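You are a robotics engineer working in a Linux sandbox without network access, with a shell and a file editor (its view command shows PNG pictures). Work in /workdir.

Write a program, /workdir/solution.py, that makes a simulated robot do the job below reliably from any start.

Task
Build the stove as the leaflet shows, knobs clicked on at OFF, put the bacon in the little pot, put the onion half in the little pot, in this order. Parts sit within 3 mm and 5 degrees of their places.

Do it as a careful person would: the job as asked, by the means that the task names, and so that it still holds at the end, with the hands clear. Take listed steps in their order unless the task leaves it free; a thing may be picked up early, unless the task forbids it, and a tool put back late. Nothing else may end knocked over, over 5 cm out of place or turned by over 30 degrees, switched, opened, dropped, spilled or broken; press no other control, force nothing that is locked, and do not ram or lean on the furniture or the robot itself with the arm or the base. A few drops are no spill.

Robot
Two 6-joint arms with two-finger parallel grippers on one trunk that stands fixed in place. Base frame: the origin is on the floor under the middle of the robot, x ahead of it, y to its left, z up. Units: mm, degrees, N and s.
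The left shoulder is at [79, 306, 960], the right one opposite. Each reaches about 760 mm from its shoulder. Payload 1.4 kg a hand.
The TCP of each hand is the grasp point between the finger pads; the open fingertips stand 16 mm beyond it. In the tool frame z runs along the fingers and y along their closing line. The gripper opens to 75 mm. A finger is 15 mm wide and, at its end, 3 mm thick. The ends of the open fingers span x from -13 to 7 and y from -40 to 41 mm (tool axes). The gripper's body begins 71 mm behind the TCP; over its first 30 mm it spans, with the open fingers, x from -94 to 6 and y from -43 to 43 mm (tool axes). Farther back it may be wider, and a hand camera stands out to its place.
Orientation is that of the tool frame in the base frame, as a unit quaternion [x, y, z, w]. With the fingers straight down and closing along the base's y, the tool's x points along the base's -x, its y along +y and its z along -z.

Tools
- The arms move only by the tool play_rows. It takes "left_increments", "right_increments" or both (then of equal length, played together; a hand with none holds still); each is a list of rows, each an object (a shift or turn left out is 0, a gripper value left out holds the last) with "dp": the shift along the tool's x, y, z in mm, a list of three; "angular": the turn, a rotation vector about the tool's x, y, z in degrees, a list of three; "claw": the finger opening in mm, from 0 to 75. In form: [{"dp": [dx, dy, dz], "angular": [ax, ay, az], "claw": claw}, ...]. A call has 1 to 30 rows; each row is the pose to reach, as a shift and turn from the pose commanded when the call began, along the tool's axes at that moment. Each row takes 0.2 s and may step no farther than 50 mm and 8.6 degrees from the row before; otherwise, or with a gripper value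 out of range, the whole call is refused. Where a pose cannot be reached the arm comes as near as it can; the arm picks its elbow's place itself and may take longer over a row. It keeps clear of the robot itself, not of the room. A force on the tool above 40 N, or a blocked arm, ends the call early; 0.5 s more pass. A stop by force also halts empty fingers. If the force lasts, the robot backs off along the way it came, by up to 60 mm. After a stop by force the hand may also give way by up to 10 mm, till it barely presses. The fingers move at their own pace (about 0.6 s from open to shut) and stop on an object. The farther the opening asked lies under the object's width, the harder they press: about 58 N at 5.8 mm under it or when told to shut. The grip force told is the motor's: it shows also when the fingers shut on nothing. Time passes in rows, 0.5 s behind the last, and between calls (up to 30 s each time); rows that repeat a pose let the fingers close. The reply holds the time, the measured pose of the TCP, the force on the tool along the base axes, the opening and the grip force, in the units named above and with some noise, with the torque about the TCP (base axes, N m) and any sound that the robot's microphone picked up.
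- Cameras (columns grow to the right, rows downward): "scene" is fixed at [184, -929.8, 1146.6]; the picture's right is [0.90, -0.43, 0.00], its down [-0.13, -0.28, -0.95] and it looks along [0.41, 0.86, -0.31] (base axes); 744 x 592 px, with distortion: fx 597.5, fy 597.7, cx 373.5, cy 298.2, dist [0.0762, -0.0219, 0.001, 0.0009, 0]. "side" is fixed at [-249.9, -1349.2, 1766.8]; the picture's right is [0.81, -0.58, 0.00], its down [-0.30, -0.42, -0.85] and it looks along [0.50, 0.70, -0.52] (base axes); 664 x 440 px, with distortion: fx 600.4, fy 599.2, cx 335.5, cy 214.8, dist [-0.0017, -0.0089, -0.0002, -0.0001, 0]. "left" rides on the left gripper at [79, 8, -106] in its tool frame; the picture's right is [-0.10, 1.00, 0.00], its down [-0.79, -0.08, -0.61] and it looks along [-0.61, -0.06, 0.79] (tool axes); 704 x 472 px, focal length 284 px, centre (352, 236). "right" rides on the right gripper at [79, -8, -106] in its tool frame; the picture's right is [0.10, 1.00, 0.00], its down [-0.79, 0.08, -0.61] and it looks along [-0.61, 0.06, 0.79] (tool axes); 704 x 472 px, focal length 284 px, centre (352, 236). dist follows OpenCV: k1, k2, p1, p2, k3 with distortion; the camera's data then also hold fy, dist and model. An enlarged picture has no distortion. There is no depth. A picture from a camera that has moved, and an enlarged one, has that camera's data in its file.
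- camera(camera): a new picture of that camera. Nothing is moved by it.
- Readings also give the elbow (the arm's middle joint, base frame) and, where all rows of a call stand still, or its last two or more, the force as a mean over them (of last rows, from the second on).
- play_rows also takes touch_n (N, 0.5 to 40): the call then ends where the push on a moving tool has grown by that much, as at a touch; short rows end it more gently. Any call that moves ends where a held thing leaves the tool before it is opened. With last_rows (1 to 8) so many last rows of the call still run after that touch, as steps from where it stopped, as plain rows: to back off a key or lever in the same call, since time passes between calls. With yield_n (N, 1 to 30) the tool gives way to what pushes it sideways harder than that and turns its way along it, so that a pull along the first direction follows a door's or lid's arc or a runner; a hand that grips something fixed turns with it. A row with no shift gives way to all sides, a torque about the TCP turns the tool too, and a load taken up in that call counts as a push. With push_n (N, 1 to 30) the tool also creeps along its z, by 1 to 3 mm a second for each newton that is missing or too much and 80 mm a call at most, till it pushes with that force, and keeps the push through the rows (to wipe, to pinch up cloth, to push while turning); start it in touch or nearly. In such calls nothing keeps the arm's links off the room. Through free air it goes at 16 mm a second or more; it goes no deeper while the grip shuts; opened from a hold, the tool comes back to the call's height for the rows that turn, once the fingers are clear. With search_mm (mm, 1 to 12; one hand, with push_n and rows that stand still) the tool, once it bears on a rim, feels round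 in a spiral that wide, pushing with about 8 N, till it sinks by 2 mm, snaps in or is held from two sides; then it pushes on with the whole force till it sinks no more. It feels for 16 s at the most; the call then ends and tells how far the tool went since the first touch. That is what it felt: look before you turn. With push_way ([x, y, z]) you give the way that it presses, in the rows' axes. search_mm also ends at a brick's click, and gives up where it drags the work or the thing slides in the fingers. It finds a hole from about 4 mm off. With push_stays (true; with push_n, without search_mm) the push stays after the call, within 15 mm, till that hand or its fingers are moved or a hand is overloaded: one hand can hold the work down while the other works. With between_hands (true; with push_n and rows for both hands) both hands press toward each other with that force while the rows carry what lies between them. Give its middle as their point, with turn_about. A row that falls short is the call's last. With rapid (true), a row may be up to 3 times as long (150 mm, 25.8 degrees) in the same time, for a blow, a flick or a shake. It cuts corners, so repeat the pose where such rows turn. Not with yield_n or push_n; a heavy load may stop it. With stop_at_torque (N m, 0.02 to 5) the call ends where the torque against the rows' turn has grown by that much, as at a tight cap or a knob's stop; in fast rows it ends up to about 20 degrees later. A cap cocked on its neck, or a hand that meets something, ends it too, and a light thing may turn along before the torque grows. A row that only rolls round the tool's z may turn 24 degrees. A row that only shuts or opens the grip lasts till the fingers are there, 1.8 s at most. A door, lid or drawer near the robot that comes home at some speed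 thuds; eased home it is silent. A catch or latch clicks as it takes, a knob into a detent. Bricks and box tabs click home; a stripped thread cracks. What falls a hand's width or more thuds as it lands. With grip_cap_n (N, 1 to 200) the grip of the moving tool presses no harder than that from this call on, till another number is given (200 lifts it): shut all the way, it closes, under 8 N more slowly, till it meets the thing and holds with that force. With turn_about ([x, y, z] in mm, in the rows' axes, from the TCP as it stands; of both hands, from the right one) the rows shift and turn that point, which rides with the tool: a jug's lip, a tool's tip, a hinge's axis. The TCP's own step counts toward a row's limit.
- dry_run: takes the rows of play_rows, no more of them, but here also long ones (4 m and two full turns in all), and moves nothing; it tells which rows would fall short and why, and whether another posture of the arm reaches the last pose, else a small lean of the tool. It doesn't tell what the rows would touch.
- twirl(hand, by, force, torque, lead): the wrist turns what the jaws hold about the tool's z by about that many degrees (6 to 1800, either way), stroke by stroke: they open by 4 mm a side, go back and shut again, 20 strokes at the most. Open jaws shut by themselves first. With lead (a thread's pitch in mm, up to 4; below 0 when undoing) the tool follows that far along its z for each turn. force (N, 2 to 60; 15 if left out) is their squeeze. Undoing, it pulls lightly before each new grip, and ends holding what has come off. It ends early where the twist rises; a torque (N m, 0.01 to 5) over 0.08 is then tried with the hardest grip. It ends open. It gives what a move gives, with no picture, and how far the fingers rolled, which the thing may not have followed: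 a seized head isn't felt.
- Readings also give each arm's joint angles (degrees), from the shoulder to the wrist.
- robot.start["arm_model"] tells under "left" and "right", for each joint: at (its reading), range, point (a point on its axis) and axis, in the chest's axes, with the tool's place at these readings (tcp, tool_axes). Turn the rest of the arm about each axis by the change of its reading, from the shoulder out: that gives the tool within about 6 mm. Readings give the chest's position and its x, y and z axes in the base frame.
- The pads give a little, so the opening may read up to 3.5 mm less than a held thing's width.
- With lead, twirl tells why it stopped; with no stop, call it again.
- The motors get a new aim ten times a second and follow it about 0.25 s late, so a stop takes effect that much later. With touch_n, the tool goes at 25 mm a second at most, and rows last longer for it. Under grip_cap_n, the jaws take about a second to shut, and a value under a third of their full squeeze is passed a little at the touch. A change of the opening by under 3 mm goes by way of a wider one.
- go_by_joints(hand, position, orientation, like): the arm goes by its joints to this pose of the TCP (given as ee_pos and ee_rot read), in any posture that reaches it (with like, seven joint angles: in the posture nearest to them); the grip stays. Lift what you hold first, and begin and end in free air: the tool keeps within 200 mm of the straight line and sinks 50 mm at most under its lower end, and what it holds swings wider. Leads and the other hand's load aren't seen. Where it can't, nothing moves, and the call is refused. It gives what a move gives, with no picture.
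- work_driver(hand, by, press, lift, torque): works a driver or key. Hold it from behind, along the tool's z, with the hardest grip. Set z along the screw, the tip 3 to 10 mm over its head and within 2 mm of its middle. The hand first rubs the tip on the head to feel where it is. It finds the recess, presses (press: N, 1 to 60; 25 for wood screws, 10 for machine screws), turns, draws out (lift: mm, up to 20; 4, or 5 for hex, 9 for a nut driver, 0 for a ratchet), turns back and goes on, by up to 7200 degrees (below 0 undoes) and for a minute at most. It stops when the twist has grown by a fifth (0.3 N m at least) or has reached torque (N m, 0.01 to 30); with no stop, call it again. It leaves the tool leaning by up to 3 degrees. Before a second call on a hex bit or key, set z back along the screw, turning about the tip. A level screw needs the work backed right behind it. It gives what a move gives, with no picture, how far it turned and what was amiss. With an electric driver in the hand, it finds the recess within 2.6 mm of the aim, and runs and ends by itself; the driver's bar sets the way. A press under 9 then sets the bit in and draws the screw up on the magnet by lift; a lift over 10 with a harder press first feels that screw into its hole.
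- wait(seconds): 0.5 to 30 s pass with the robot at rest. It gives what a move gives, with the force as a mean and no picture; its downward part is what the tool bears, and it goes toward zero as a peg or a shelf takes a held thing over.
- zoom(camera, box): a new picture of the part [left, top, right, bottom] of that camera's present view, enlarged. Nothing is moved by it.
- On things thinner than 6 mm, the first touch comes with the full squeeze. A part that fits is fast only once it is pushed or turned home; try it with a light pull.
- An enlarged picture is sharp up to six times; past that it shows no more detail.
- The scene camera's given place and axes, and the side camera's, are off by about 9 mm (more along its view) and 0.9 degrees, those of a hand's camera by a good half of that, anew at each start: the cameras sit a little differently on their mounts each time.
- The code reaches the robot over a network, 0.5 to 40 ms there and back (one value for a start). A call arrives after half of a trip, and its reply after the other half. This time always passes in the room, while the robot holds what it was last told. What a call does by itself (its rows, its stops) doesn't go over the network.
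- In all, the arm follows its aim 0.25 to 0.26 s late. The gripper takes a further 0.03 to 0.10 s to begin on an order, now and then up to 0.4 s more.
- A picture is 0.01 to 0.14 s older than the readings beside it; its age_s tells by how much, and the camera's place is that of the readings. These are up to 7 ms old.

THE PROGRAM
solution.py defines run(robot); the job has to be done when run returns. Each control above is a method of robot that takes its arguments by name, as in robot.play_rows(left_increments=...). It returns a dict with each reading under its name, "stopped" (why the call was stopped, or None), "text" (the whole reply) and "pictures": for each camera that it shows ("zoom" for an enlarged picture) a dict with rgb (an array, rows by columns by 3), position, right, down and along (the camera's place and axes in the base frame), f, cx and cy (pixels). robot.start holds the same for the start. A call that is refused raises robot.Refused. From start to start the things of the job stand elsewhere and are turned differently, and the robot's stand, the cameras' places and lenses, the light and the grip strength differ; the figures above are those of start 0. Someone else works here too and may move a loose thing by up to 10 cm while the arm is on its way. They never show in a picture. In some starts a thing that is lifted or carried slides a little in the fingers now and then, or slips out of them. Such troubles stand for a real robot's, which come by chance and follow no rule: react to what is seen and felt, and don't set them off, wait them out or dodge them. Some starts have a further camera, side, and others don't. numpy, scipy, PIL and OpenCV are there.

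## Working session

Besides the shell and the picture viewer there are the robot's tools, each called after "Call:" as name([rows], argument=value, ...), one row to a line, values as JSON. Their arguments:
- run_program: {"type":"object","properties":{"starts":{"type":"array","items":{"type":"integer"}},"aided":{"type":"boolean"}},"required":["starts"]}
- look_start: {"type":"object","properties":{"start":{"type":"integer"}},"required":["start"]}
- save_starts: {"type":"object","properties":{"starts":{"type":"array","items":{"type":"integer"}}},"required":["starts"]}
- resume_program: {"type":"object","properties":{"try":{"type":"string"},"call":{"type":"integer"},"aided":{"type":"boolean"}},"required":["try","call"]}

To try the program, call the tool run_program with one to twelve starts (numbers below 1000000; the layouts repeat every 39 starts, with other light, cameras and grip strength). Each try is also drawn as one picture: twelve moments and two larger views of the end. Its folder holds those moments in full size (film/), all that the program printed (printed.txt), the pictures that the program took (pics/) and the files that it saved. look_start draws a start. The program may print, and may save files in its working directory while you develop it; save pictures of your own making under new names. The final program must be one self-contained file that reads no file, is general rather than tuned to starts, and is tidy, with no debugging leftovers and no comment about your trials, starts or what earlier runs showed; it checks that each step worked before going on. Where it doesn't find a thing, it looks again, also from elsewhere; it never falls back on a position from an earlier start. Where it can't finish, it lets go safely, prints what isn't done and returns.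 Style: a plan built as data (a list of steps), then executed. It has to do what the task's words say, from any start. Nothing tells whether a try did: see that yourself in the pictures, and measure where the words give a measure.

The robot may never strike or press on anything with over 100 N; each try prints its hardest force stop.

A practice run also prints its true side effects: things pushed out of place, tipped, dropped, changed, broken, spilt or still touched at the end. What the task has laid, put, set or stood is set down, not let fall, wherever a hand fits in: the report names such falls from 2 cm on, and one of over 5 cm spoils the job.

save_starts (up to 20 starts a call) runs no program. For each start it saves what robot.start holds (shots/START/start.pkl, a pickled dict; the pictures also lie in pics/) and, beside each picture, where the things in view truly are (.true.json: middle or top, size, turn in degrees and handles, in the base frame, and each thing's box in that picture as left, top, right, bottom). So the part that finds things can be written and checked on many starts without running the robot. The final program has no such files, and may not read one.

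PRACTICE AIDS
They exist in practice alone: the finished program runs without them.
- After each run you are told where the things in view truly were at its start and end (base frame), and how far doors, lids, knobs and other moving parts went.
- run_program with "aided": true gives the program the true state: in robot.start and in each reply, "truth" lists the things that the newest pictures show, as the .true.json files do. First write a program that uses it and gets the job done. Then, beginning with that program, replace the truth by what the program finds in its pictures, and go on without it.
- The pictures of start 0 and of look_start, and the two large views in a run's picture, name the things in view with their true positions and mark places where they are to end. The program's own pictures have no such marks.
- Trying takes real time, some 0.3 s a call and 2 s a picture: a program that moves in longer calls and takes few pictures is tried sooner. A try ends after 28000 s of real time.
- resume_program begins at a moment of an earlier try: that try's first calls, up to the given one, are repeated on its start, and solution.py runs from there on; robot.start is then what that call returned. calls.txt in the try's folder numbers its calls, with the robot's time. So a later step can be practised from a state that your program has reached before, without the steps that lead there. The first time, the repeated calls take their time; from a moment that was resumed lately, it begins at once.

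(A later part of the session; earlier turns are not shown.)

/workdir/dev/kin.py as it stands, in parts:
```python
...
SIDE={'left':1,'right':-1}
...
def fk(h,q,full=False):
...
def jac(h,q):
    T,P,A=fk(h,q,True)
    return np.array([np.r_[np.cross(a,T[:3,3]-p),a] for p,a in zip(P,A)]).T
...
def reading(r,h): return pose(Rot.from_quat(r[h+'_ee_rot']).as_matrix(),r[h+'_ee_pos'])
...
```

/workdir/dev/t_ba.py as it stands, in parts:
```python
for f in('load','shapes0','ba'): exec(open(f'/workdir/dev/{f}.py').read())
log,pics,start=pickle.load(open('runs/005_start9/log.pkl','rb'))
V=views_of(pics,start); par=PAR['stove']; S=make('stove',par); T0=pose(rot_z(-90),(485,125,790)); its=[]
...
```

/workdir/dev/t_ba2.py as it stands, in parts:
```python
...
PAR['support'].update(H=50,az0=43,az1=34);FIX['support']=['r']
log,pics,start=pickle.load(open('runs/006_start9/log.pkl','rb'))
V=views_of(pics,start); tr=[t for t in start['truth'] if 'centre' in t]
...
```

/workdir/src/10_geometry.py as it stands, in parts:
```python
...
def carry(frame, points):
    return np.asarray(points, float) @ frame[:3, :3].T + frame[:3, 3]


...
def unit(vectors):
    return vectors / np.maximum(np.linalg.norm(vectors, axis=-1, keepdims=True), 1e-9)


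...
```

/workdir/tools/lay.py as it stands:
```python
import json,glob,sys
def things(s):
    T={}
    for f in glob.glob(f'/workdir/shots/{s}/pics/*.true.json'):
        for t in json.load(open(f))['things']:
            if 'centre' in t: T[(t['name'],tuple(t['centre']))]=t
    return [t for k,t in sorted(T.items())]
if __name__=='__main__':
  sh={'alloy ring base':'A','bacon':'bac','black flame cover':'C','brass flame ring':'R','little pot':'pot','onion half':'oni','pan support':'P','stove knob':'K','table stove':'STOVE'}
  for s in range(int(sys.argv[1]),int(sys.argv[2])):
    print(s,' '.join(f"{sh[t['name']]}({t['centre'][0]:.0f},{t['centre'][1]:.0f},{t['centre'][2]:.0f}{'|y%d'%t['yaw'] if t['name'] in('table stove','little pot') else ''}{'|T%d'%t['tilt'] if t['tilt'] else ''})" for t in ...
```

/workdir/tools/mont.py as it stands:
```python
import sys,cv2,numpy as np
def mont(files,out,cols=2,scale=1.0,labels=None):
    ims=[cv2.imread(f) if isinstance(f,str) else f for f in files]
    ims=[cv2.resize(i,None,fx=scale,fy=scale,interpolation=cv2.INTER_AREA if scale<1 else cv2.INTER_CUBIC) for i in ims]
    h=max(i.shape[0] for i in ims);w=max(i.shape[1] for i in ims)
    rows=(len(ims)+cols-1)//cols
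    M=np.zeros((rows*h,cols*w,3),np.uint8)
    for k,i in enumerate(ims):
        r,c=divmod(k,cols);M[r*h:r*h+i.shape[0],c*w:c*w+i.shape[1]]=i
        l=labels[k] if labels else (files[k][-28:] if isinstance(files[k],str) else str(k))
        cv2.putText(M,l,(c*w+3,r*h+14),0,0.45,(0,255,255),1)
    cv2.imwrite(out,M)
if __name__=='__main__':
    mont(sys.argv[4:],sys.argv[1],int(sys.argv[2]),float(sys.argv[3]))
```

View /workdir/start0/pics/000_scene.png

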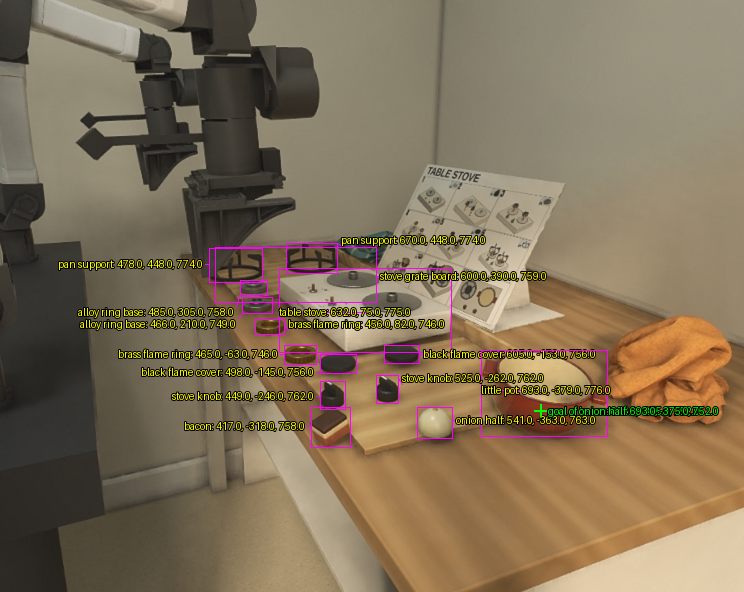

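```bash
cd /workdir; python tools/lay.py 0 20 | head -330; cat dev/t_arm.py; python -c "
import pickle;print(pickle.load(open('dev/par2.pkl','rb')))"
```

```text
0 A(466,210,749) A(485,305,758) bac(417,-318,758|T14) C(498,-145,756) C(605,-153,756) R(456,82,746) R(465,-63,746) pot(693,-379,776|y139|T10) oni(541,-363,763) P(478,448,774) P(670,448,774) K(449,-246,762) K(525,-262,762) STOVE(632,75,775|y-88)
1 A(326,353,755|T13) A(373,138,749) bac(351,-269,762) C(562,-98,756) C(616,-178,756) R(360,16,746) R(580,355,755) pot(573,-289,777|y-2) oni(441,-330,760|T20) P(364,513,774) P(552,474,774) K(318,-197,753) K(482,-164,762) STOVE(535,125,775|y-90)
2 A(285,405,758) A(377,405,758) bac(258,-317,753) C(235,-198,755|T27) C(462,-48,756) R(237,158,746) R(513,398,755) pot(468,-188,777|y-90) oni(350,-266,763) P(282,549,774) P(470,548,774) K(232,-117,760|T32) K(343,-128,762) STOVE(418,173,775|y93)
3 A(352,441,754|T10) A(473,512,758) bac(333,-75,761|T20) C(436,14,756) C(609,60,756) R(323,92,751|T12) R(576,514,755) pot(568,-88,777|y-90) oni(427,-129,763) P(405,654,774) P(576,630,774) K(329,-11,759|T24) K(460,-57,762) STOVE(520,276,775|y-89)
4 A(393,469,758) A(563,458,758) bac(404,-131,762) C(388,185,747) C(480,-83,756) R(404,46,753|T15) R(422,309,746) pot(622,-199,777|y11) oni(498,-165,763) P(401,626,774) P(612,620,774) K(365,-28,753) K(545,26,762) STOVE(585,225,775|y-90)
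5 A(360,299,749) A(564,508,758) bac(314,-93,755|T90) C(517,29,756) C(622,2,756) R(341,398,746) R(382,-158,755) pot(583,-139,777|y-145) oni(450,-127,763) P(378,702,772|T7) P(570,648,774) K(353,-33,762) K(447,-40,762) STOVE(535,275,775|y-90)
6 A(404,451,758) A(464,363,758) bac(375,-297,759|T14) C(416,-35,749|T6) C(556,-386,747) R(401,89,746) R(413,199,746) pot(627,-240,777|y-109) oni(408,-204,763) P(418,571,771|T6) P(612,589,772|T7) K(365,-121,753) K(510,-132,762) STOVE(585,125,775|y-90)
7 A(378,336,758) A(477,355,758) bac(366,-354,753) C(375,195,747) C(514,-110,756) R(361,-139,755) R(605,336,755) pot(588,-263,777|y-71) oni(403,-260,763) P(374,492,774) P(548,491,774) K(326,-217,758|T21) K(443,-178,762) STOVE(535,125,775|y-90)
8 A(385,355,758) A(477,355,758) bac(344,-232,762) C(356,-374,747) C(391,-105,756) R(358,-5,746) R(580,355,755) pot(568,-238,777|y-90) oni(451,-297,763) P(384,570,772|T6) P(570,498,774) K(324,-86,753) K(443,-178,762) STOVE(500,169,775|y174)
9 A(289,219,749) A(335,355,758) bac(342,-247,762) C(320,55,747) C(573,-109,756) R(271,-97,746) R(512,338,755) pot(540,-246,777|y-89) oni(417,-249,763) P(326,568,771|T6) P(520,498,774) K(251,-255,753) K(410,-100,762) STOVE(485,125,775|y-90)
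10 A(266,314,749) A(268,434,758) bac(275,-137,762) C(260,171,747) C(502,-3,756) R(260,28,755) R(527,451,755) pot(463,-231,776|y-158|T9) oni(330,-274,754) P(264,588,774) P(418,617,774) K(275,-78,762) K(370,-67,762) STOVE(446,223,775|y-90)
11 A(228,430,749) A(264,307,749) bac(263,-188,758|T21) C(261,149,747) C(461,30,756) R(282,52,755) R(391,495,755) pot(481,-139,777|y-166) oni(348,-115,763) P(283,681,774) P(470,648,774) K(247,-49,762) K(343,-28,762) STOVE(435,275,775|y-90)
12 A(266,207,749) A(305,441,758) bac(222,-203,753) C(258,-65,756) C(370,-98,756) R(273,78,746) R(514,337,755) pot(468,-238,777|y-90) oni(353,-318,763) P(277,570,771|T6) P(441,516,774) K(258,-147,762) K(343,-178,762) STOVE(435,125,775|y-90)
13 A(293,335,758) A(309,-1,749) bac(318,-367,762) C(368,-164,756) C(512,-148,756) R(285,-112,752|T14) R(405,302,755) pot(528,-380,776|y-65|T10) oni(390,-346,763) P(309,520,771|T5) P(503,525,773|T8) K(268,-290,753) K(413,-237,762) STOVE(470,79,775|y89)
14 A(360,185,749) A(366,278,749) bac(377,-225,762) C(362,53,747) C(470,-98,756) R(377,-161,755) R(589,332,755) pot(568,-238,777|y-90) oni(448,-265,763) P(412,498,774) P(583,543,774) K(295,-82,753) K(443,-178,762) STOVE(535,125,775|y-90)
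15 A(353,511,758) A(427,455,758) bac(299,-148,762) C(302,146,747) C(551,2,756) R(314,303,746) R(572,437,755) pot(518,-138,777|y-90) oni(401,-100,763) P(354,630,774) P(520,696,771|T6) K(273,44,753) K(413,-12,762) STOVE(485,225,775|y-90)
16 A(265,76,749) A(335,356,758) bac(278,-248,762) C(265,-379,747) C(391,-150,756) R(259,184,746) R(522,-102,755) pot(486,-295,777|y39) oni(348,-265,763) P(289,511,774) P(447,514,774) K(219,-217,753) K(324,-160,762) STOVE(435,125,775|y-90)
17 A(240,287,749) A(320,489,758) bac(278,-165,762) C(404,9,756) C(492,-4,756) R(241,-234,751|T12) R(418,441,755) pot(468,-138,777|y-90) oni(343,-197,763) P(284,657,772|T7) P(470,598,774) K(220,-99,753) K(361,-110,762) STOVE(443,224,775|y-89)
18 A(294,446,758) A(312,239,749) bac(312,-193,762) C(313,127,747) C(548,14,756) R(332,2,755) R(489,429,755) pot(540,-162,777|y106) oni(305,-286,754) P(324,623,774) P(501,629,774) K(267,-77,753) K(408,-96,762) STOVE(485,225,775|y-90)
19 A(266,269,749) A(279,424,758) bac(315,-235,759|T15) C(267,39,756) C(494,10,756) R(270,159,746) R(449,440,755) pot(468,-138,777|y-90) oni(364,-165,763) P(280,668,772|T6) P(470,598,774) K(286,-122,762) K(364,-47,762) STOVE(435,225,775|y-90)
for f in('load','shapes0'): exec(open(f'/workdir/dev/{f}.py').read())
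import kin
PAR.update(pickle.load(open('dev/par1.pkl','rb'))); S=make('stove',PAR['stove']); out={}
for s in (12,13,14):
    log,pics,start=pickle.load(open(f'runs/008_start{s}/log.pkl','rb'))
    t=[t for t in start['truth'] if t['name']=='table stove'][0]; T0=pose(rot_z(t['yaw']),(*t['centre'][:2],792))
    for v in views_of(pics,start):
        h=v.p['h']; c=slide(v,[(S,I4)],[T0],35,grain=2,keep=4)
        f=max((refine([v],[(S,I4)],T0,spread(15,4),reach=6,start=x[1]) for x in c),key=lambda f:f.score)
        q=kin.ik(h,v.tool); Tt=T0@inverse(f.frame)@v.tool
        out.setdefault((s,h),[]).append((q,difference(Tt,v.tool),f.score,f.count,v.tool,np.sqrt(np.diag(f.covariance))))
    for h in('left','right'):
        D=np.array([o[1] for o in out[s,h]]); print(s,h,np.median(D,0),D.std(0),np.sort([o[2] for o in out[s,h]])[[0,1,2,3,14]])
pickle.dump(out,open('dev/armerr.pkl','wb'))
{'stove': {'hx': 165, 'hy': 104.72893816545347, 'H': 45.00000000003809, 'rho': 4, 'bx': 82.03275607965558, 'by': 27.99448402531564, 'dr': 54.87436743180706, 'dh': 3.622423212403152, 'dr2': 53.08884358200373, 'dh2': 4.940314396838897, 'tr': 9.89742637399185, 'th': 17.002743353704584, 'tr2': 7.216157829243598, 'th2': 19.176614667141497, 'sx': 44.9545322712249, 'sy': -76.02962453413595, 'cr': 7.876184754178682, 'ch': 3.0116793376488835, 'sr': 2.874227367382749, 'sh': 14.879266023706466, 'sr2': 1.951185058149809, 'sh2': 15.944593046015125}, 'base': {'r': 28.5, 'h': 10.966978099841079, 'cr': 16.21916493659284, 'ch': 16.201277373926953, 'cr2': 14.76954163431689, 'H': 18, 'ir': 10.355953987643874}, 'ring': {'r': 25, 'h': 11.345777844341532, 'r2': 24.6013277053063, 'H': 12, 'ir2': 17.502179939428384, 'ir': 16.60769177025513, 'ih': 10.891458648519313}, 'cover': {'r': 28, 'z0': 4.489610750204436, 'z1': 11.249791546746684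, 'r2': 27.750656337463784, 'z2': 12.5}, 'knob': {'r': 16, 'h': 13.863096263953961, 'r2': 14.657195793854333, 'h2': 15.62604347241877, 'bl': 15.253516375981729, 'bw': 4.115171079551832, 'H': 26.901672419375288, 'p0': 1.8949183470134758, 'p1': 14.240345456947047, 'pw': 1.4852109954594326}, 'support': {'r': 62.5, 'ir': 55.733669408305104, 'h': 6.685589525181636, 'p0': 55.93230268580909, 'p1': 62.018293218042594, 'pw': 3.2175888532500956, 'H': 50, 'a0': 30.76910945669227, 'az0': 43, 'az1': 34}, 'pot': {'r': 61.243668088699756, 'H': 54.760568761451665, 'ir': 58.26985427420612, 'rb': 58.83522535538664, 'zb': 8.101368052449633, 'hx': 78, 'hy': 17.388666244977284, 'hz0': 40.954357584305775, 'hz1': 49.26821808969639}, 'bacon': {'x': 19, 'y': 14.968591914402754, 'H': 27.086996666088183, 'rho': 2.5}, 'onion': {'r': 22, 'z': 4.45814680306505, 'H': 28.220876465946677, 'nr': 3.5042678360222754}, 'finger': {'ax': 6, 'az': 16, 'by': 2.6, 'cx': 5.6, 'cy': 7.6, 'cz': -10, 'dx': 6.6, 'dy': 23.5, 'dz': -51, 'ex': -6.8, 'fx': -43.5, 'fy': 1.7, 'fz': -26.3}}
```

```bash
cd /workdir; cat > dev/t_reg.py <<'E'
for f in('load','shapes0'): exec(open(f'/workdir/dev/{f}.py').read())
import kin
out=pickle.load(open('dev/armerr.pkl','rb'))
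def torques(h,q):
    T,P,A=kin.fk(h,q,True)
    # crude masses
    pts=[(P[1]+P[2])/2,(P[2]+P[3])/2,P[3],P[4],carry(T,[-44,0,-120])]; m=[1.2,1.0,.4,.4,.9]; first=[1,2,3,4,5]
    tau=np.zeros(6)
    for j in range(6):
        for p,mm,f in zip(pts,m,first):
            if j<=f: tau[j]+=A[j]@np.cross((p-P[j])/1000,[0,0,-9.81*mm])
    return tau
for (s,h),L in out.items():
    log,pics,start=pickle.load(open(f'runs/008_start{s}/log.pkl','rb'))
    ps=[p for p in pics if p['h']==h]
    Q=np.array([o[0] for o in L]); D=np.array([o[1] for o in L]); SD=np.array([o[5] for o in L]); sc=np.array([o[2] for o in L])
    dq=np.sign(np.diff(np.vstack([Q[:1],Q]),axis=0))
    for model in ('off','off+cam','off+cam+load','off+cam+load+bl','off+cam+load+bl+base'):
        rows=[];rhs=[]
        for q,d,sd,sg,o in zip(Q,D,SD,dq,L):
            J=kin.jac(h,q).copy(); J[:3]*=np.pi/180; T=o[4]
            cols=[J]; pri=[3]*6
            if 'cam' in model:
                R=T[:3,:3]; C=np.zeros((6,6)); C[:3,:3]=R; C[3:,3:]=R; cols.append(C); pri+=[1,1,1,.4,.4,.4]
            if 'load' in model: cols.append(J*torques(h,q)); pri+=[.3,.3,.3,.5,.5,.5]
            if 'bl' in model: cols.append(J*sg); pri+=[.5]*6
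            if 'base' in model:
                C=np.eye(6); C[:3,3:]=np.radians(np.cross(np.eye(3),T[:3,3]-[60,300*kin.SIDE[h],960]).T); cols.append(C); pri+=[3,3,3,.5,.5,.5]
            w=1/np.sqrt(sd**2+np.array([.5,.5,.5,.15,.15,.15])**2)
            rows.append(np.hstack(cols)*w[:,None]); rhs.append(d*w)
        A=np.vstack(rows); b=np.concatenate(rhs); P=np.diag(1/np.array(pri,float))
        x=np.linalg.lstsq(np.vstack([A,P]),np.r_[b,np.zeros(len(P))],rcond=None)[0]
        res=(b-A@x).reshape(-1,6)*np.sqrt(SD**2+np.array([.5,.5,.5,.15,.15,.15])**2)
        print(s,h,model.ljust(22),np.sqrt((res**2).mean(0)),x if model in('off','off+cam+load+bl') else '')
    print(' meas sd',np.median(SD,0))
E
python dev/t_reg.py
```

```text
12 left off                    [1.39 1.08 1.35 0.32 0.28 0.24] [ 0.76 -0.93  0.87 -1.    1.31  0.05]
12 left off+cam                [0.77 0.89 1.11 0.27 0.26 0.23] 
12 left off+cam+load           [0.71 0.87 0.75 0.26 0.23 0.22] 
12 left off+cam+load+bl        [0.61 0.79 0.74 0.25 0.22 0.15] [ 0.75 -1.47  0.8  -1.62  1.2   0.04  0.54  0.29 -2.44 -0.16  0.22 -0.04 -0.    0.09  0.06  0.32  0.25 -0.   -0.11 -0.02 -0.02 -0.04 -0.05 -0.11]
12 left off+cam+load+bl+base   [0.35 0.39 0.26 0.09 0.09 0.07] 
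 meas sd [0.1  0.08 0.15 0.07 0.09 0.05]
12 right off                    [1.56 1.55 2.08 0.35 0.3  0.3 ] [ 0.09 -0.69  1.26 -1.12 -0.07  1.67]
12 right off+cam                [1.14 1.23 2.   0.28 0.34 0.31] 
12 right off+cam+load           [1.11 1.2  1.67 0.31 0.28 0.31] 
12 right off+cam+load+bl        [0.96 0.97 1.39 0.3  0.28 0.24] [ 0.15 -2.02  1.5  -1.63 -0.15  1.62  0.39 -0.53 -2.74  0.2  -0.02  0.09  0.    0.16 -0.01  0.49  0.59  0.   -0.15 -0.2  -0.17 -0.08 -0.08 -0.09]
12 right off+cam+load+bl+base   [0.34 0.36 0.32 0.06 0.1  0.05] 
 meas sd [0.11 0.15 0.17 0.06 0.09 0.05]
13 left off                    [1.2  0.99 0.44 0.17 0.24 0.17] [ 1.47 -0.35  0.14 -0.21  3.28 -0.08]
13 left off+cam                [1.07 0.91 0.42 0.14 0.22 0.18] 
13 left off+cam+load           [1.04 0.92 0.4  0.13 0.2  0.18] 
13 left off+cam+load+bl        [0.74 0.7  0.34 0.12 0.17 0.07] [ 1.39 -0.32  1.36 -0.53  3.24 -0.09 -0.48 -0.85 -1.21 -0.05 -0.04  0.11 -0.    0.   -0.19  0.36  0.77  0.   -0.16 -0.03 -0.07 -0.07 -0.1  -0.08]
13 left off+cam+load+bl+base   [0.27 0.27 0.29 0.06 0.08 0.05] 
 meas sd [0.11 0.08 0.13 0.07 0.08 0.06]
13 right off                    [1.36 1.83 0.82 0.23 0.19 0.15] [ 0.6   0.83 -1.25  1.96  2.69 -0.97]
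13 right off+cam                [1.21 1.83 0.79 0.15 0.12 0.12] 
13 right off+cam+load           [0.8  1.74 0.57 0.13 0.14 0.11] 
13 right off+cam+load+bl        [0.51 1.09 0.48 0.12 0.09 0.11] [ 0.61  1.31 -0.97  1.39  2.74 -0.96 -0.3   0.32 -1.24 -0.17  0.17 -0.06 -0.   -0.04 -0.02  0.72 -0.13 -0.   -0.23 -0.04  0.   -0.04 -0.06 -0.12]
13 right off+cam+load+bl+base   [0.24 0.34 0.33 0.06 0.06 0.06] 
 meas sd [0.13 0.13 0.14 0.06 0.09 0.06]
14 left off                    [1.81 1.48 0.98 0.31 0.38 0.2 ] [-2.2   0.21 -0.44  1.48 -4.37  0.06]
14 left off+cam                [1.48 1.3  1.08 0.21 0.2  0.16] 
14 left off+cam+load           [1.15 1.22 0.82 0.24 0.18 0.16] 
14 left off+cam+load+bl        [1.14 0.93 0.82 0.23 0.18 0.14] [-1.96  0.04 -2.98  1.11 -4.02  0.24  0.17  1.06 -1.03  0.49 -0.11 -0.13  0.    0.02  0.48  0.45  0.3  -0.   -0.13 -0.01 -0.01  0.02 -0.03 -0.06]
14 left off+cam+load+bl+base   [0.31 0.35 0.32 0.08 0.11 0.06] 
 meas sd [0.16 0.1  0.14 0.06 0.09 0.06]
14 right off                    [2.14 3.92 1.93 0.39 0.49 0.25] [-0.72  2.01 -2.6   4.38  1.22 -0.54]
14 right off+cam                [1.8  3.86 2.   0.37 0.31 0.19] 
14 right off+cam+load           [1.43 3.72 0.95 0.47 0.29 0.21] 
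14 right off+cam+load+bl        [1.16 2.79 0.81 0.39 0.29 0.26] [-0.58  4.21 -5.43  3.94  1.64 -0.41 -0.55  0.01 -5.25 -0.49  0.12 -0.01 -0.   -0.13  0.44  0.1  -0.36  0.   -0.35 -0.03  0.04  0.04 -0.02 -0.04]
14 right off+cam+load+bl+base   [0.52 0.52 0.5  0.09 0.1  0.06] 
 meas sd [0.16 0.18 0.16 0.06 0.1  0.06]
```

```bash
cd /workdir; sed -i "s/for model in ('off',.*/for model in ('off+base','off+cam+base','off+cam+load+base','off+cam+bl+base','off+load+bl+base','off+cam+load+bl+base'):/; s/x if model in('off','off+cam+load+bl') else ''/('\\\\n'+str(x.reshape(-1,6))) if model in('off+cam+load+bl+base',) else ''/" dev/t_reg.py; python dev/t_reg.py
```

```text
12 left off+base               [1.22 1.   0.46 0.19 0.24 0.19] 
12 left off+cam+base           [0.59 0.83 0.41 0.15 0.15 0.18] 
12 left off+cam+load+base      [0.53 0.77 0.32 0.12 0.11 0.18] 
12 left off+cam+bl+base        [0.38 0.43 0.29 0.11 0.14 0.08] 
12 left off+load+bl+base       [0.69 0.48 0.28 0.12 0.14 0.08] 
12 left off+cam+load+bl+base   [0.35 0.39 0.26 0.09 0.09 0.07] 
[[ 0.17  0.45  0.37 -1.39  0.81 -0.39]
 [ 0.74  0.41 -1.64  0.02  0.2  -0.04]
 [ 0.    0.04 -0.03  0.48  0.65 -0.  ]
 [-0.16 -0.03  0.01 -0.   -0.07 -0.07]
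 [-4.55 -1.37  0.06  0.05 -1.01 -0.  ]]
 meas sd [0.1  0.08 0.15 0.07 0.09 0.05]
12 right off+base               [1.32 1.02 0.55 0.16 0.2  0.16] 
12 right off+cam+base           [0.91 0.84 0.53 0.16 0.18 0.16] 
12 right off+cam+load+base      [0.82 0.8  0.48 0.1  0.11 0.16] 
12 right off+cam+bl+base        [0.46 0.44 0.39 0.1  0.14 0.06] 
12 right off+load+bl+base       [0.59 0.44 0.35 0.09 0.12 0.05] 
12 right off+cam+load+bl+base   [0.34 0.36 0.32 0.06 0.1  0.05] 
[[-0.32  0.79 -0.63 -1.   -0.91  1.39]
 [ 0.11 -0.46 -2.16  0.   -0.05  0.08]
 [-0.    0.03  0.1   0.58  0.71 -0.  ]
 [-0.17 -0.07 -0.09 -0.07 -0.1  -0.06]
 [-4.52 -1.57 -0.87 -0.11 -1.23 -0.01]]
 meas sd [0.11 0.15 0.17 0.06 0.09 0.05]
13 left off+base               [0.93 0.89 0.39 0.15 0.18 0.17] 
13 left off+cam+base           [0.65 0.85 0.43 0.12 0.15 0.17] 
13 left off+cam+load+base      [0.54 0.83 0.4  0.1  0.12 0.17] 
13 left off+cam+bl+base        [0.35 0.29 0.3  0.09 0.11 0.04] 
13 left off+load+bl+base       [0.59 0.44 0.32 0.08 0.13 0.07] 
13 left off+cam+load+bl+base   [0.27 0.27 0.29 0.06 0.08 0.05] 
[[ 0.78 -0.48  0.42 -0.45  3.21 -0.62]
 [-0.55 -0.66 -1.49  0.17  0.02  0.09]
 [ 0.    0.03 -0.05  0.45  0.52 -0.  ]
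 [-0.18 -0.04 -0.03 -0.04 -0.1  -0.09]
 [-2.53 -3.62 -0.83  0.06 -0.03 -0.02]]
 meas sd [0.11 0.08 0.13 0.07 0.08 0.06]
13 right off+base               [0.92 1.05 0.57 0.18 0.15 0.12] 
13 right off+cam+base           [0.77 0.81 0.64 0.12 0.1  0.11] 
13 right off+cam+load+base      [0.64 0.72 0.52 0.1  0.1  0.11] 
13 right off+cam+bl+base        [0.37 0.4  0.38 0.09 0.09 0.07] 
13 right off+load+bl+base       [0.33 0.58 0.33 0.07 0.06 0.07] 
13 right off+cam+load+bl+base   [0.24 0.34 0.33 0.06 0.06 0.06] 
[[ 0.98  0.13 -0.12  1.14  2.53 -0.49]
 [ 0.1   0.66 -1.19 -0.03  0.1  -0.09]
 [ 0.    0.02  0.06  0.54  0.59  0.  ]
 [-0.17 -0.07 -0.02 -0.03 -0.09 -0.08]
 [ 6.12 -0.21 -0.19  0.01 -0.39  0.03]]
 meas sd [0.13 0.13 0.14 0.06 0.09 0.06]
14 left off+base               [0.95 1.19 0.66 0.11 0.21 0.15] 
14 left off+cam+base           [0.56 0.95 0.63 0.09 0.17 0.15] 
14 left off+cam+load+base      [0.46 0.91 0.48 0.1  0.14 0.15] 
14 left off+cam+bl+base        [0.39 0.4  0.45 0.09 0.13 0.08] 
14 left off+load+bl+base       [0.56 0.49 0.34 0.1  0.2  0.08] 
14 left off+cam+load+bl+base   [0.31 0.35 0.32 0.08 0.11 0.06] 
[[-1.16  0.11 -0.44  0.83 -4.48  1.13]
 [-0.24  0.5  -2.07  0.24 -0.09 -0.08]
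 [-0.    0.03  0.14  0.38  0.77 -0.  ]
 [-0.16 -0.05  0.01 -0.03 -0.08 -0.06]
 [ 4.27  6.18 -0.66  0.3  -0.7   0.03]]
 meas sd [0.16 0.1  0.14 0.06 0.09 0.06]
14 right off+base               [1.22 1.27 0.84 0.16 0.21 0.17] 
14 right off+cam+base           [1.09 1.25 0.78 0.14 0.15 0.17] 
14 right off+cam+load+base      [0.93 1.13 0.67 0.11 0.12 0.17] 
14 right off+cam+bl+base        [0.59 0.58 0.52 0.11 0.13 0.09] 
14 right off+load+bl+base       [0.74 0.59 0.49 0.11 0.17 0.05] 
14 right off+cam+load+bl+base   [0.52 0.52 0.5  0.09 0.1  0.06] 
[[ 0.6   0.18 -0.96  4.51  1.44  0.7 ]
 [ 0.33 -0.45 -1.78 -0.19 -0.13  0.07]
 [-0.    0.05  0.04  0.5   0.82 -0.  ]
 [-0.19 -0.05  0.06  0.   -0.08 -0.04]
 [15.01 -1.65 -4.79  0.03 -0.58  0.02]]
 meas sd [0.16 0.18 0.16 0.06 0.1  0.06]
```

```bash
cd /workdir; cat > dev/t_reg2.py <<'E'
exec(open('/workdir/dev/t_reg.py').read().split('for (s,h),L')[0])
import itertools
FL=np.array([.3,.3,.3,.07,.07,.07])
def build(terms):
    blocks={}; R=[]; 
    for (s,h),L in out.items():
        Q=np.array([o[0] for o in L]); dq=np.sign(np.diff(np.vstack([Q[:1],Q]),axis=0))
        for o,sg in zip(L,dq):
            q,d,sd,T=o[0],o[1],o[5],o[4]
            J=kin.jac(h,q).copy(); J[:3]*=np.pi/180; c={}
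            Tf,P,A=kin.fk(h,q,True)
            def rigid(p):
                C=np.eye(6); C[:3,3:]=np.radians(np.cross(np.eye(3),T[:3,3]-p).T); return C
            C=np.zeros((6,6)); C[:3,:3]=T[:3,:3]; C[3:,3:]=T[:3,:3]
            c['off',s,h]=(J,[2]*6)
            c['cam',s,h]=(C,[.4,.4,.5,.2,.2,.15]); c['cam0']=(C,[3,3,3,.5,.5,.5])
            c['load']=(J*torques(h,q),[1]*6); c['bl']=(J*sg,[.5]*6)
            c['stove',s]=(rigid([500,120,792]),[.3,.3,.3,.02,.02,.3])
            if 'base' in terms: c['base',s,h]=(rigid([60,300*kin.SIDE[h],960]),[5,5,3,.5,.5,.5])
            if 'cbase' in terms: c['cbase',s]=(rigid([0,0,960]),[5,5,3,.5,.5,.5])
            if 'gain' in terms: c['gain',s,h]=(J*np.radians(q-[0,30,90,30,90,0]),[1]*6)
            if 'sin' in terms:
                c['sin',s,h]=(J*np.sin(np.radians(q)),[1]*6); c['cos',s,h]=(J*np.cos(np.radians(q)),[1]*6)
            if 'sin2' in terms:
                c['sin2',s,h]=(J*np.sin(2*np.radians(q)),[.4]*6); c['cos2',s,h]=(J*np.cos(2*np.radians(q)),[.4]*6)
            if 'link' in terms:
                c['link',s,h]=(np.array([np.r_[unit(P[i+1]-P[i]),0,0,0] for i in range(4)]).T,[3]*4)
            if 'loads' in terms: c['loads',s,h]=(J*torques(h,q),[.01,.03,.03,.15,.15,.1])
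            if 'bls' in terms: c['bls',s,h]=(J*sg,[.05]*6)
            if 'blg' in terms: c['blg']=(J*np.sign(torques(h,q)).round(),[.3]*6)
            for k,(m,p) in c.items(): blocks.setdefault(k,p)
            R.append((c,d,np.sqrt(sd**2+FL**2),(s,h)))
    idx={};n=0
    for k,p in blocks.items(): idx[k]=slice(n,n+len(p)); n+=len(p)
    A=np.zeros((6*len(R),n)); b=np.zeros(6*len(R))
    for i,(c,d,sd,_) in enumerate(R):
        for k,(m,p) in c.items(): A[6*i:6*i+6,idx[k]]=m/sd[:,None]
        b[6*i:6*i+6]=d/sd
    pri=np.concatenate([p for p in blocks.values()]).astype(float)
    N=A.T@A+np.diag(pri**-2); x=np.linalg.solve(N,A.T@b); res=b-A@x
    ev=res@res+(x/pri)@(x/pri)+np.linalg.slogdet(N)[1]+2*np.log(pri).sum()
    r=res.reshape(-1,6)*np.array([r[2] for r in R])
    return ev,np.sqrt((r**2).mean(0)),{k:x[i] for k,i in idx.items()}
if __name__=='__main__':
  for terms in [(),('base',),('cbase',),('gain',),('sin',),('sin2',),('link',),('loads',),('cbase','gain'),('cbase','sin'),('gain','link'),('base','gain'),('base','sin'),('base','link'),('base','loads'),('base','bls'),('base','blg'),('base','gain','link','loads','bls')]:
    ev,r,x=build(terms); print(str(terms).ljust(40),round(ev),r)
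  for k,v in sorted(x.items(),key=lambda kv:str(kv[0])): print(k,v)
E
python dev/t_reg2.py
```

```text
()                                       5184 [0.63 0.63 0.79 0.15 0.14 0.11]
('base',)                                1746 [0.37 0.38 0.39 0.07 0.1  0.06]
('cbase',)                               2189 [0.55 0.46 0.42 0.09 0.11 0.06]
('gain',)                                4749 [0.63 0.54 0.72 0.16 0.14 0.13]
('sin',)                                 4585 [0.61 0.54 0.7  0.15 0.14 0.12]
('sin2',)                                4562 [0.61 0.55 0.7  0.15 0.14 0.12]
('link',)                                4834 [0.62 0.71 0.69 0.15 0.14 0.11]
('loads',)                               4954 [0.63 0.65 0.72 0.16 0.14 0.11]
('cbase', 'gain')                        2140 [0.48 0.41 0.39 0.08 0.1  0.06]
('cbase', 'sin')                         2142 [0.44 0.39 0.38 0.07 0.1  0.06]
('gain', 'link')                         4596 [0.61 0.6  0.68 0.15 0.13 0.13]
('base', 'gain')                         1871 [0.35 0.36 0.38 0.07 0.09 0.06]
('base', 'sin')                          1863 [0.3  0.33 0.37 0.06 0.09 0.06]
('base', 'link')                         1762 [0.34 0.35 0.39 0.07 0.1  0.06]
('base', 'loads')                        1751 [0.37 0.38 0.39 0.07 0.1  0.06]
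('base', 'bls')                          1761 [0.35 0.37 0.36 0.07 0.09 0.06]
('base', 'blg')                          1684 [0.34 0.37 0.39 0.06 0.09 0.06]
('base', 'gain', 'link', 'loads', 'bls') 1889 [0.31 0.33 0.33 0.07 0.09 0.05]
('base', 12, 'left') [-4.09 -1.56  1.28 -0.   -1.12 -0.01]
('base', 12, 'right') [-4.28 -1.21 -0.65 -0.03 -1.33 -0.02]
('base', 13, 'left') [-2.41 -2.01  0.16  0.04 -0.09 -0.06]
('base', 13, 'right') [ 5.82  1.84 -0.21  0.04 -0.42  0.05]
('base', 14, 'left') [ 4.77  7.47 -1.15  0.26 -0.83  0.06]
('base', 14, 'right') [15.32  0.7  -0.91  0.09 -0.64  0.03]
('bls', 12, 'left') [0.   0.02 0.01 0.01 0.01 0.01]
('bls', 12, 'right') [ 0.   -0.01 -0.06 -0.02 -0.01 -0.01]
('bls', 13, 'left') [-0.01  0.01 -0.03 -0.01 -0.01 -0.01]
('bls', 13, 'right') [-0.   -0.02 -0.01 -0.   -0.01 -0.02]
('bls', 14, 'left') [ 0.01 -0.    0.02  0.    0.01  0.01]
('bls', 14, 'right') [-0.    0.    0.07  0.02  0.01  0.02]
('cam', 12, 'left') [ 0.71  0.39  0.15 -0.01  0.19 -0.04]
('cam', 12, 'right') [ 0.03 -0.44 -0.42 -0.04 -0.08  0.06]
('cam', 13, 'left') [-0.57 -0.68  0.25  0.14  0.02  0.08]
('cam', 13, 'right') [-0.08  0.61  0.17 -0.06  0.09 -0.07]
('cam', 14, 'left') [-0.31  0.44  0.02  0.2  -0.1  -0.05]
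('cam', 14, 'right') [ 0.21 -0.32 -0.23 -0.22 -0.12  0.04]
('gain', 12, 'left') [ 0.08  0.03  0.11  0.21 -0.15 -0.05]
('gain', 12, 'right') [ 0.01 -0.79 -0.35  0.05 -0.26  0.01]
('gain', 13, 'left') [-0.09  0.16  0.33  0.24 -0.02 -0.03]
('gain', 13, 'right') [ 0.07 -0.24  0.09  0.12 -0.06 -0.01]
('gain', 14, 'left') [ 0.02  0.04  0.4   0.43 -0.23 -0.02]
('gain', 14, 'right') [-0.03  0.59  0.45  0.59 -0.25 -0.03]
('link', 12, 'left') [-0.63 -0.73  0.37 -0.02]
('link', 12, 'right') [-2.4   1.32  1.04  0.05]
('link', 13, 'left') [ 1.18 -1.28 -0.57  0.1 ]
('link', 13, 'right') [-1.14 -0.49 -0.26 -0.18]
('link', 14, 'left') [ 2.41 -1.83 -1.54 -1.46]
('link', 14, 'right') [ 1.75 -3.93 -2.14 -1.7 ]
('loads', 12, 'left') [ 0.   -0.   -0.01 -0.06  0.01  0.  ]
('loads', 12, 'right') [0.   0.02 0.   0.07 0.01 0.  ]
('loads', 13, 'left') [ 0.   -0.   -0.01 -0.11  0.   -0.  ]
('loads', 13, 'right') [ 0.   -0.   -0.   -0.04  0.    0.  ]
('loads', 14, 'left') [ 0.    0.03  0.02 -0.   -0.   -0.  ]
('loads', 14, 'right') [ 0.   -0.04  0.01  0.16  0.    0.  ]
('off', 12, 'left') [ 0.12  0.53  0.36 -1.61  0.8  -0.32]
('off', 12, 'right') [-0.33  0.64  0.07 -1.3  -0.93  1.34]
('off', 13, 'left') [ 0.97 -0.55  0.09 -0.52  3.21 -0.56]
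('off', 13, 'right') [ 0.75 -0.07  0.15  1.05  2.53 -0.56]
('off', 14, 'left') [-0.97 -0.18  0.13  0.73 -4.5   1.22]
('off', 14, 'right') [ 0.45  0.95 -0.57  3.69  1.45  0.66]
('stove', 12) [-0.03 -0.01  0.01  0.   -0.   -0.  ]
('stove', 13) [ 0.01 -0.   -0.    0.   -0.    0.18]
('stove', 14) [ 0.07  0.03 -0.02  0.   -0.    0.16]
bl [-0.17 -0.05 -0.01 -0.02 -0.08 -0.06]
cam0 [-0.04  0.07 -1.86  0.03 -0.01  0.07]
load [ 0.    0.06 -0.01  0.72  0.68 -0.  ]
```

```bash
cd /workdir; ls -la --time-style=full-iso runs/008_start*/log.pkl runs/008_start*/pics/00[01]* | cut -c30-; cat > dev/t_band.py <<'E'
exec(open('/workdir/dev/t_reg.py').read().split('for (s,h),L')[0])
D=[]
for run in ['008_start12','008_start13','008_start14','006_start9','005_start9']:
    log,pics,start=pickle.load(open(f'runs/{run}/log.pkl','rb'))
    prev={}
    for h,tag,qc,r in log:
        q=kin.ik(h,kin.reading(r,h))
        if h in prev:
            J=kin.jac(h,q); tau=J[:3].T@np.array(r[h+'_wrist_force'])/1000+J[3:].T@np.array(r[h+'_wrist_torque'])
            D.append((run,h,q,qc-q,q-prev[h],tau,torques(h,q)))
        prev[h]=q
print({k:v for k,v in r.items() if k not in('truth',)}); print({k:v for k,v in pics[0].items() if k not in('rgb','truth','read')})
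E_=np.array([d[3] for d in D]); T=np.array([d[5] for d in D]); M=np.array([d[4] for d in D]); G=np.array([d[6] for d in D])
for j in range(6):
    A=np.c_[np.radians(E_[:,j]),np.ones(len(D)),G[:,j]]; x=np.linalg.lstsq(A,T[:,j],rcond=None)[0]; print('J',j+1,'tau vs err',x,(T[:,j]-A@x).std())
for j in range(6):
    ok=np.abs(M[:,j])>2; s=np.sign(M[ok,j]); g=G[ok,j]
    A=np.c_[s,np.ones(ok.sum()),s*np.abs(g),g]; x=np.linalg.lstsq(A,E_[ok,j],rcond=None)[0]; res=E_[ok,j]-A@x; print('J',j+1,'band',x.round(3),res.std().round(2),'g range',g.min().round(2),g.max().round(2))
    names=np.array([d[0]+d[1][0] for d in D])[ok]
    print('   ',[ (n[4:], round((res*s)[names==n].mean(),2), round(res[names==n].mean(),2), round(res[names==n].std(),2)) for n in sorted(set(names))].__repr__().replace('np.float64','').replace('np.str_',''))
E
python dev/t_band.py
```

```text
7752 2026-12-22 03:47:59.778564655 +0000 runs/008_start12/log.pkl
 196 1970-01-01 00:00:00.000000000 +0000 runs/008_start12/pics/000_left.json
5196 1970-01-01 00:00:00.000000000 +0000 runs/008_start12/pics/000_left.png
 197 1970-01-01 00:00:00.000000000 +0000 runs/008_start12/pics/000_right.json
1570 1970-01-01 00:00:00.000000000 +0000 runs/008_start12/pics/000_right.png
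 273 1970-01-01 00:00:00.000000000 +0000 runs/008_start12/pics/000_scene.json
3864 1970-01-01 00:00:00.000000000 +0000 runs/008_start12/pics/000_scene.png
 276 1970-01-01 00:00:00.000000000 +0000 runs/008_start12/pics/000_side.json
8730 1970-01-01 00:00:00.000000000 +0000 runs/008_start12/pics/000_side.png
6399 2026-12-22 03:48:09.938565026 +0000 runs/008_start13/log.pkl
 194 1970-01-01 00:00:00.000000000 +0000 runs/008_start13/pics/000_left.json
7495 1970-01-01 00:00:00.000000000 +0000 runs/008_start13/pics/000_left.png
 197 1970-01-01 00:00:00.000000000 +0000 runs/008_start13/pics/000_right.json
1794 1970-01-01 00:00:00.000000000 +0000 runs/008_start13/pics/000_right.png
 272 1970-01-01 00:00:00.000000000 +0000 runs/008_start13/pics/000_scene.json
4713 1970-01-01 00:00:00.000000000 +0000 runs/008_start13/pics/000_scene.png
 279 1970-01-01 00:00:00.000000000 +0000 runs/008_start13/pics/000_side.json
0488 1970-01-01 00:00:00.000000000 +0000 runs/008_start13/pics/000_side.png
3687 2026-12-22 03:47:56.474564534 +0000 runs/008_start14/log.pkl
 196 1970-01-01 00:00:00.000000000 +0000 runs/008_start14/pics/000_left.json
0334 1970-01-01 00:00:00.000000000 +0000 runs/008_start14/pics/000_left.png
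 197 1970-01-01 00:00:00.000000000 +0000 runs/008_start14/pics/000_right.json
8393 1970-01-01 00:00:00.000000000 +0000 runs/008_start14/pics/000_right.png
 273 1970-01-01 00:00:00.000000000 +0000 runs/008_start14/pics/000_scene.json
9793 1970-01-01 00:00:00.000000000 +0000 runs/008_start14/pics/000_scene.png
 276 1970-01-01 00:00:00.000000000 +0000 runs/008_start14/pics/000_side.json
8935 1970-01-01 00:00:00.000000000 +0000 runs/008_start14/pics/000_side.png
{'stopped': None, 'text': "clock: 198.6\nleft_ee_pos: [404.8, 301.3, 945.0]\nleft_ee_rot: [0.011, 1.0, 0.006, -0.003]\nleft_wrist_force: [4.1, -1.0, 0.5]\nleft_wrist_torque: [0.06, -0.02, -0.04]\nleft_width: 74.9\nleft_finger_force: 0.0\nleft_joint angles: [0.3, 26.6, 0.0, 79.7, 74.1, 90.7, -1.0]\nleft_elbow: [197.5, 297.7, 1196.0]\nright_ee_pos: [353.2, -235.9, 979.9]\nright_ee_rot: [-0.003, 1.0, -0.003, 0.002]\nright_wrist_force: [1.0, 0.3, 0.8]\nright_wrist_torque: [-0.01, 0.05, 0.01]\nright_width: 75.1\nright_finger_force: 0.0\nright_joint angles: [10.9, 15.5, 0.0, 86.8, 77.5, 90.3, 10.7]\nright_elbow: [148.2, -282.1, 1214.1]\nleft joints allow a turn about the tool's z of: [120.0, -120.0]\nchest position: [0.0, 0.1, 960.1]\nchest axes: [[1.0, 0.0, 0.0], [0.0, 1.0, 0.0], [0.0, 0.0, 1.0]]", 'clock': 198.6, 'left_ee_pos': [404.8, 301.3, 945.0], 'left_ee_rot': [0.011, 1.0, 0.006, -0.003], 'left_wrist_force': [4.1, -1.0, 0.5], 'left_wrist_torque': [0.06, -0.02, -0.04], 'left_width': 74.9, 'left_finger_force': 0.0, 'left_joint angles': [0.3, 26.6, 0.0, 79.7, 74.1, 90.7, -1.0], 'left_elbow': [197.5, 297.7, 1196.0], 'right_ee_pos': [353.2, -235.9, 979.9], 'right_ee_rot': [-0.003, 1.0, -0.003, 0.002], 'right_wrist_force': [1.0, 0.3, 0.8], 'right_wrist_torque': [-0.01, 0.05, 0.01], 'right_width': 75.1, 'right_finger_force':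 0.0, 'right_joint angles': [10.9, 15.5, 0.0, 86.8, 77.5, 90.3, 10.7], 'right_elbow': [148.2, -282.1, 1214.1], "left joints allow a turn about the tool's z of": [120.0, -120.0], 'chest position': [0.0, 0.1, 960.1], 'chest axes': [[1.0, 0.0, 0.0], [0.0, 1.0, 0.0], [0.0, 0.0, 1.0]]}
{'position': array([ 367.2,  163.3, 1009.9]), 'right': array([ 0.44,  0.9 , -0.  ]), 'down': array([ 0.7 , -0.34,  0.63]), 'along': array([ 0.56, -0.28, -0.78]), 'f': 283.8, 'cx': 352.0, 'cy': 236.0, 'age_s': 0.104, 'h': 'left', 'tag': 'stove'}
J 1 tau vs err [-26.23   0.01   0.  ] 0.26492999722355437
J 2 tau vs err [ 8.44 -0.18  0.03] 0.492222355471243
J 3 tau vs err [-78.22  -0.4    0.07] 0.6035533845897756
J 4 tau vs err [18.67  0.22 -0.23] 0.8083829795301755
J 5 tau vs err [-0.61  0.   -0.22] 0.10928142223008876
J 6 tau vs err [-5.04 -0.    0.  ] 0.09991127161473325
J 1 band [ 0.3  -0.02  0.    0.  ] 0.12 g range 0.0 0.0
    [('start9l', (-0.03), (-0.01), (0.12)), ('start9l', (0.05), (0.0), (0.13)), ('start9r', (0.01), (-0.01), (0.07)), ('start12l', (-0.0), (0.0), (0.11)), ('start12r', (-0.09), (-0.04), (0.16)), ('start13l', (0.03), (0.01), (0.11)), ('start13r', (-0.02), (-0.01), (0.09)), ('start14l', (0.05), (0.01), (0.11)), ('start14r', (0.02), (0.04), (0.1))]
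J 2 band [ 0.24  0.02  0.11 -0.02] 0.19 g range 2.04 13.04
    [('start9l', (-0.05), (-0.06), (0.16)), ('start9l', (-0.04), (0.02), (0.17)), ('start9r', (-0.02), (0.04), (0.16)), ('start12l', (0.03), (-0.0), (0.2)), ('start12r', (-0.01), (0.03), (0.19)), ('start13l', (0.0), (0.01), (0.16)), ('start13r', (0.07), (-0.01), (0.17)), ('start14l', (0.01), (-0.05), (0.16)), ('start14r', (-0.0), (-0.04), (0.27))]
J 3 band [ 0.33 -0.81  0.09  0.13] 0.3 g range 4.13 6.18
    [('start9l', (-0.05), (0.14), (0.2)), ('start9l', (0.01), (0.07), (0.2)), ('start9r', (-0.03), (-0.02), (0.21)), ('start12l', (0.09), (-0.05), (0.28)), ('start12r', (0.04), (-0.04), (0.33)), ('start13l', (0.04), (-0.12), (0.22)), ('start13r', (-0.07), (0.02), (0.28)), ('start14l', (0.03), (0.07), (0.28)), ('start14r', (-0.06), (0.02), (0.52))]
J 4 band [ 0.61  0.03  0.42 -0.24] 0.27 g range -0.2 0.96
    [('start9l', (-0.07), (-0.03), (0.22)), ('start9l', (0.08), (-0.07), (0.23)), ('start9r', (0.09), (0.04), (0.21)), ('start12l', (0.03), (0.01), (0.25)), ('start12r', (0.02), (0.02), (0.31)), ('start13l', (-0.03), (0.09), (0.25)), ('start13r', (-0.14), (-0.01), (0.29)), ('start14l', (-0.06), (-0.06), (0.23)), ('start14r', (-0.04), (0.02), (0.36))]
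J 5 band [ 0.65 -0.03  0.53 -0.79] 0.18 g range -0.21 0.23
    [('start9l', (0.11), (0.1), (0.11)), ('start9l', (0.12), (-0.02), (0.18)), ('start9r', (0.06), (0.03), (0.11)), ('start12l', (-0.03), (-0.0), (0.16)), ('start12r', (-0.03), (-0.05), (0.12)), ('start13l', (-0.04), (-0.01), (0.21)), ('start13r', (-0.02), (0.05), (0.2)), ('start14l', (-0.0), (0.0), (0.2)), ('start14r', (0.05), (0.0), (0.18))]
J 6 band [ 0.74 -0.04  0.    0.  ] 0.28 g range -0.0 0.0
    [('start9l', (0.12), (0.01), (0.19)), ('start9l', (0.08), (-0.02), (0.16)), ('start9r', (-0.1), (0.04), (0.17)), ('start12l', (0.1), (0.03), (0.35)), ('start12r', (0.02), (0.0), (0.25)), ('start13l', (-0.04), (-0.06), (0.3)), ('start13r', (0.03), (0.02), (0.28)), ('start14l', (-0.05), (-0.01), (0.31)), ('start14r', (-0.08), (-0.0), (0.28))]
```

```bash
cd /workdir; python - <<'E'
import json,glob
for s in range(20):
    T={}
    for f in glob.glob(f'shots/{s}/pics/*.true.json'):
        d=json.load(open(f)); d=d if isinstance(d,list) else d.get('things',d)
        for t in d: T[(t['name'],tuple(t.get('centre',t.get('top',[]))))]=t
    skip=('alloy','brass','black flame','knob','support','bacon','onion','little pot')
    print(s,' | '.join(f"{t['name'][:14]} {[int(x) for x in t.get('centre',t.get('top'))]} y{t.get('yaw')}"+(f" {t.get('size')}" if s==0 else '') for k,t in sorted(T.items()) if not any(w in k[0] for w in skip)))
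E
python tools/mont.py view/m.png 5 0.42 $(for s in $(seq 0 19); do echo shots/$s/pics/000_left.png; done)
```

```text
0 stove grate bo [600, 390, 759] y-90.0 [260.0, 320.0, 39.0] | table stove [632, 75, 775] y-88.0 [330.0, 210.0, 71.0]
1 stove grate bo [500, 440, 759] y-90.0 | table stove [535, 125, 775] y-90.0
2 stove grate bo [400, 490, 759] y-90.0 | table stove [418, 173, 775] y93.0
3 table stove [520, 276, 775] y-89.0
4 table stove [585, 225, 775] y-90.0
5 table stove [535, 275, 775] y-90.0
6 table stove [585, 125, 775] y-90.0
7 stove grate bo [500, 440, 759] y-90.0 | table stove [535, 125, 775] y-90.0
8 stove grate bo [500, 440, 759] y-90.0 | table stove [500, 169, 775] y174.0
9 table stove [485, 125, 775] y-90.0
10 table stove [446, 223, 775] y-90.0
11 table stove [435, 275, 775] y-90.0
12 stove grate bo [400, 440, 759] y-90.0 | table stove [435, 125, 775] y-90.0
13 stove grate bo [450, 390, 759] y-90.0 | table stove [470, 79, 775] y89.0
14 stove grate bo [500, 440, 759] y-90.0 | table stove [535, 125, 775] y-90.0
15 stove grate bo [450, 540, 759] y-90.0 | table stove [485, 225, 775] y-90.0
16 table stove [435, 125, 775] y-90.0
17 table stove [443, 224, 775] y-89.0
18 table stove [485, 225, 775] y-90.0
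19 table stove [435, 225, 775] y-90.0
```

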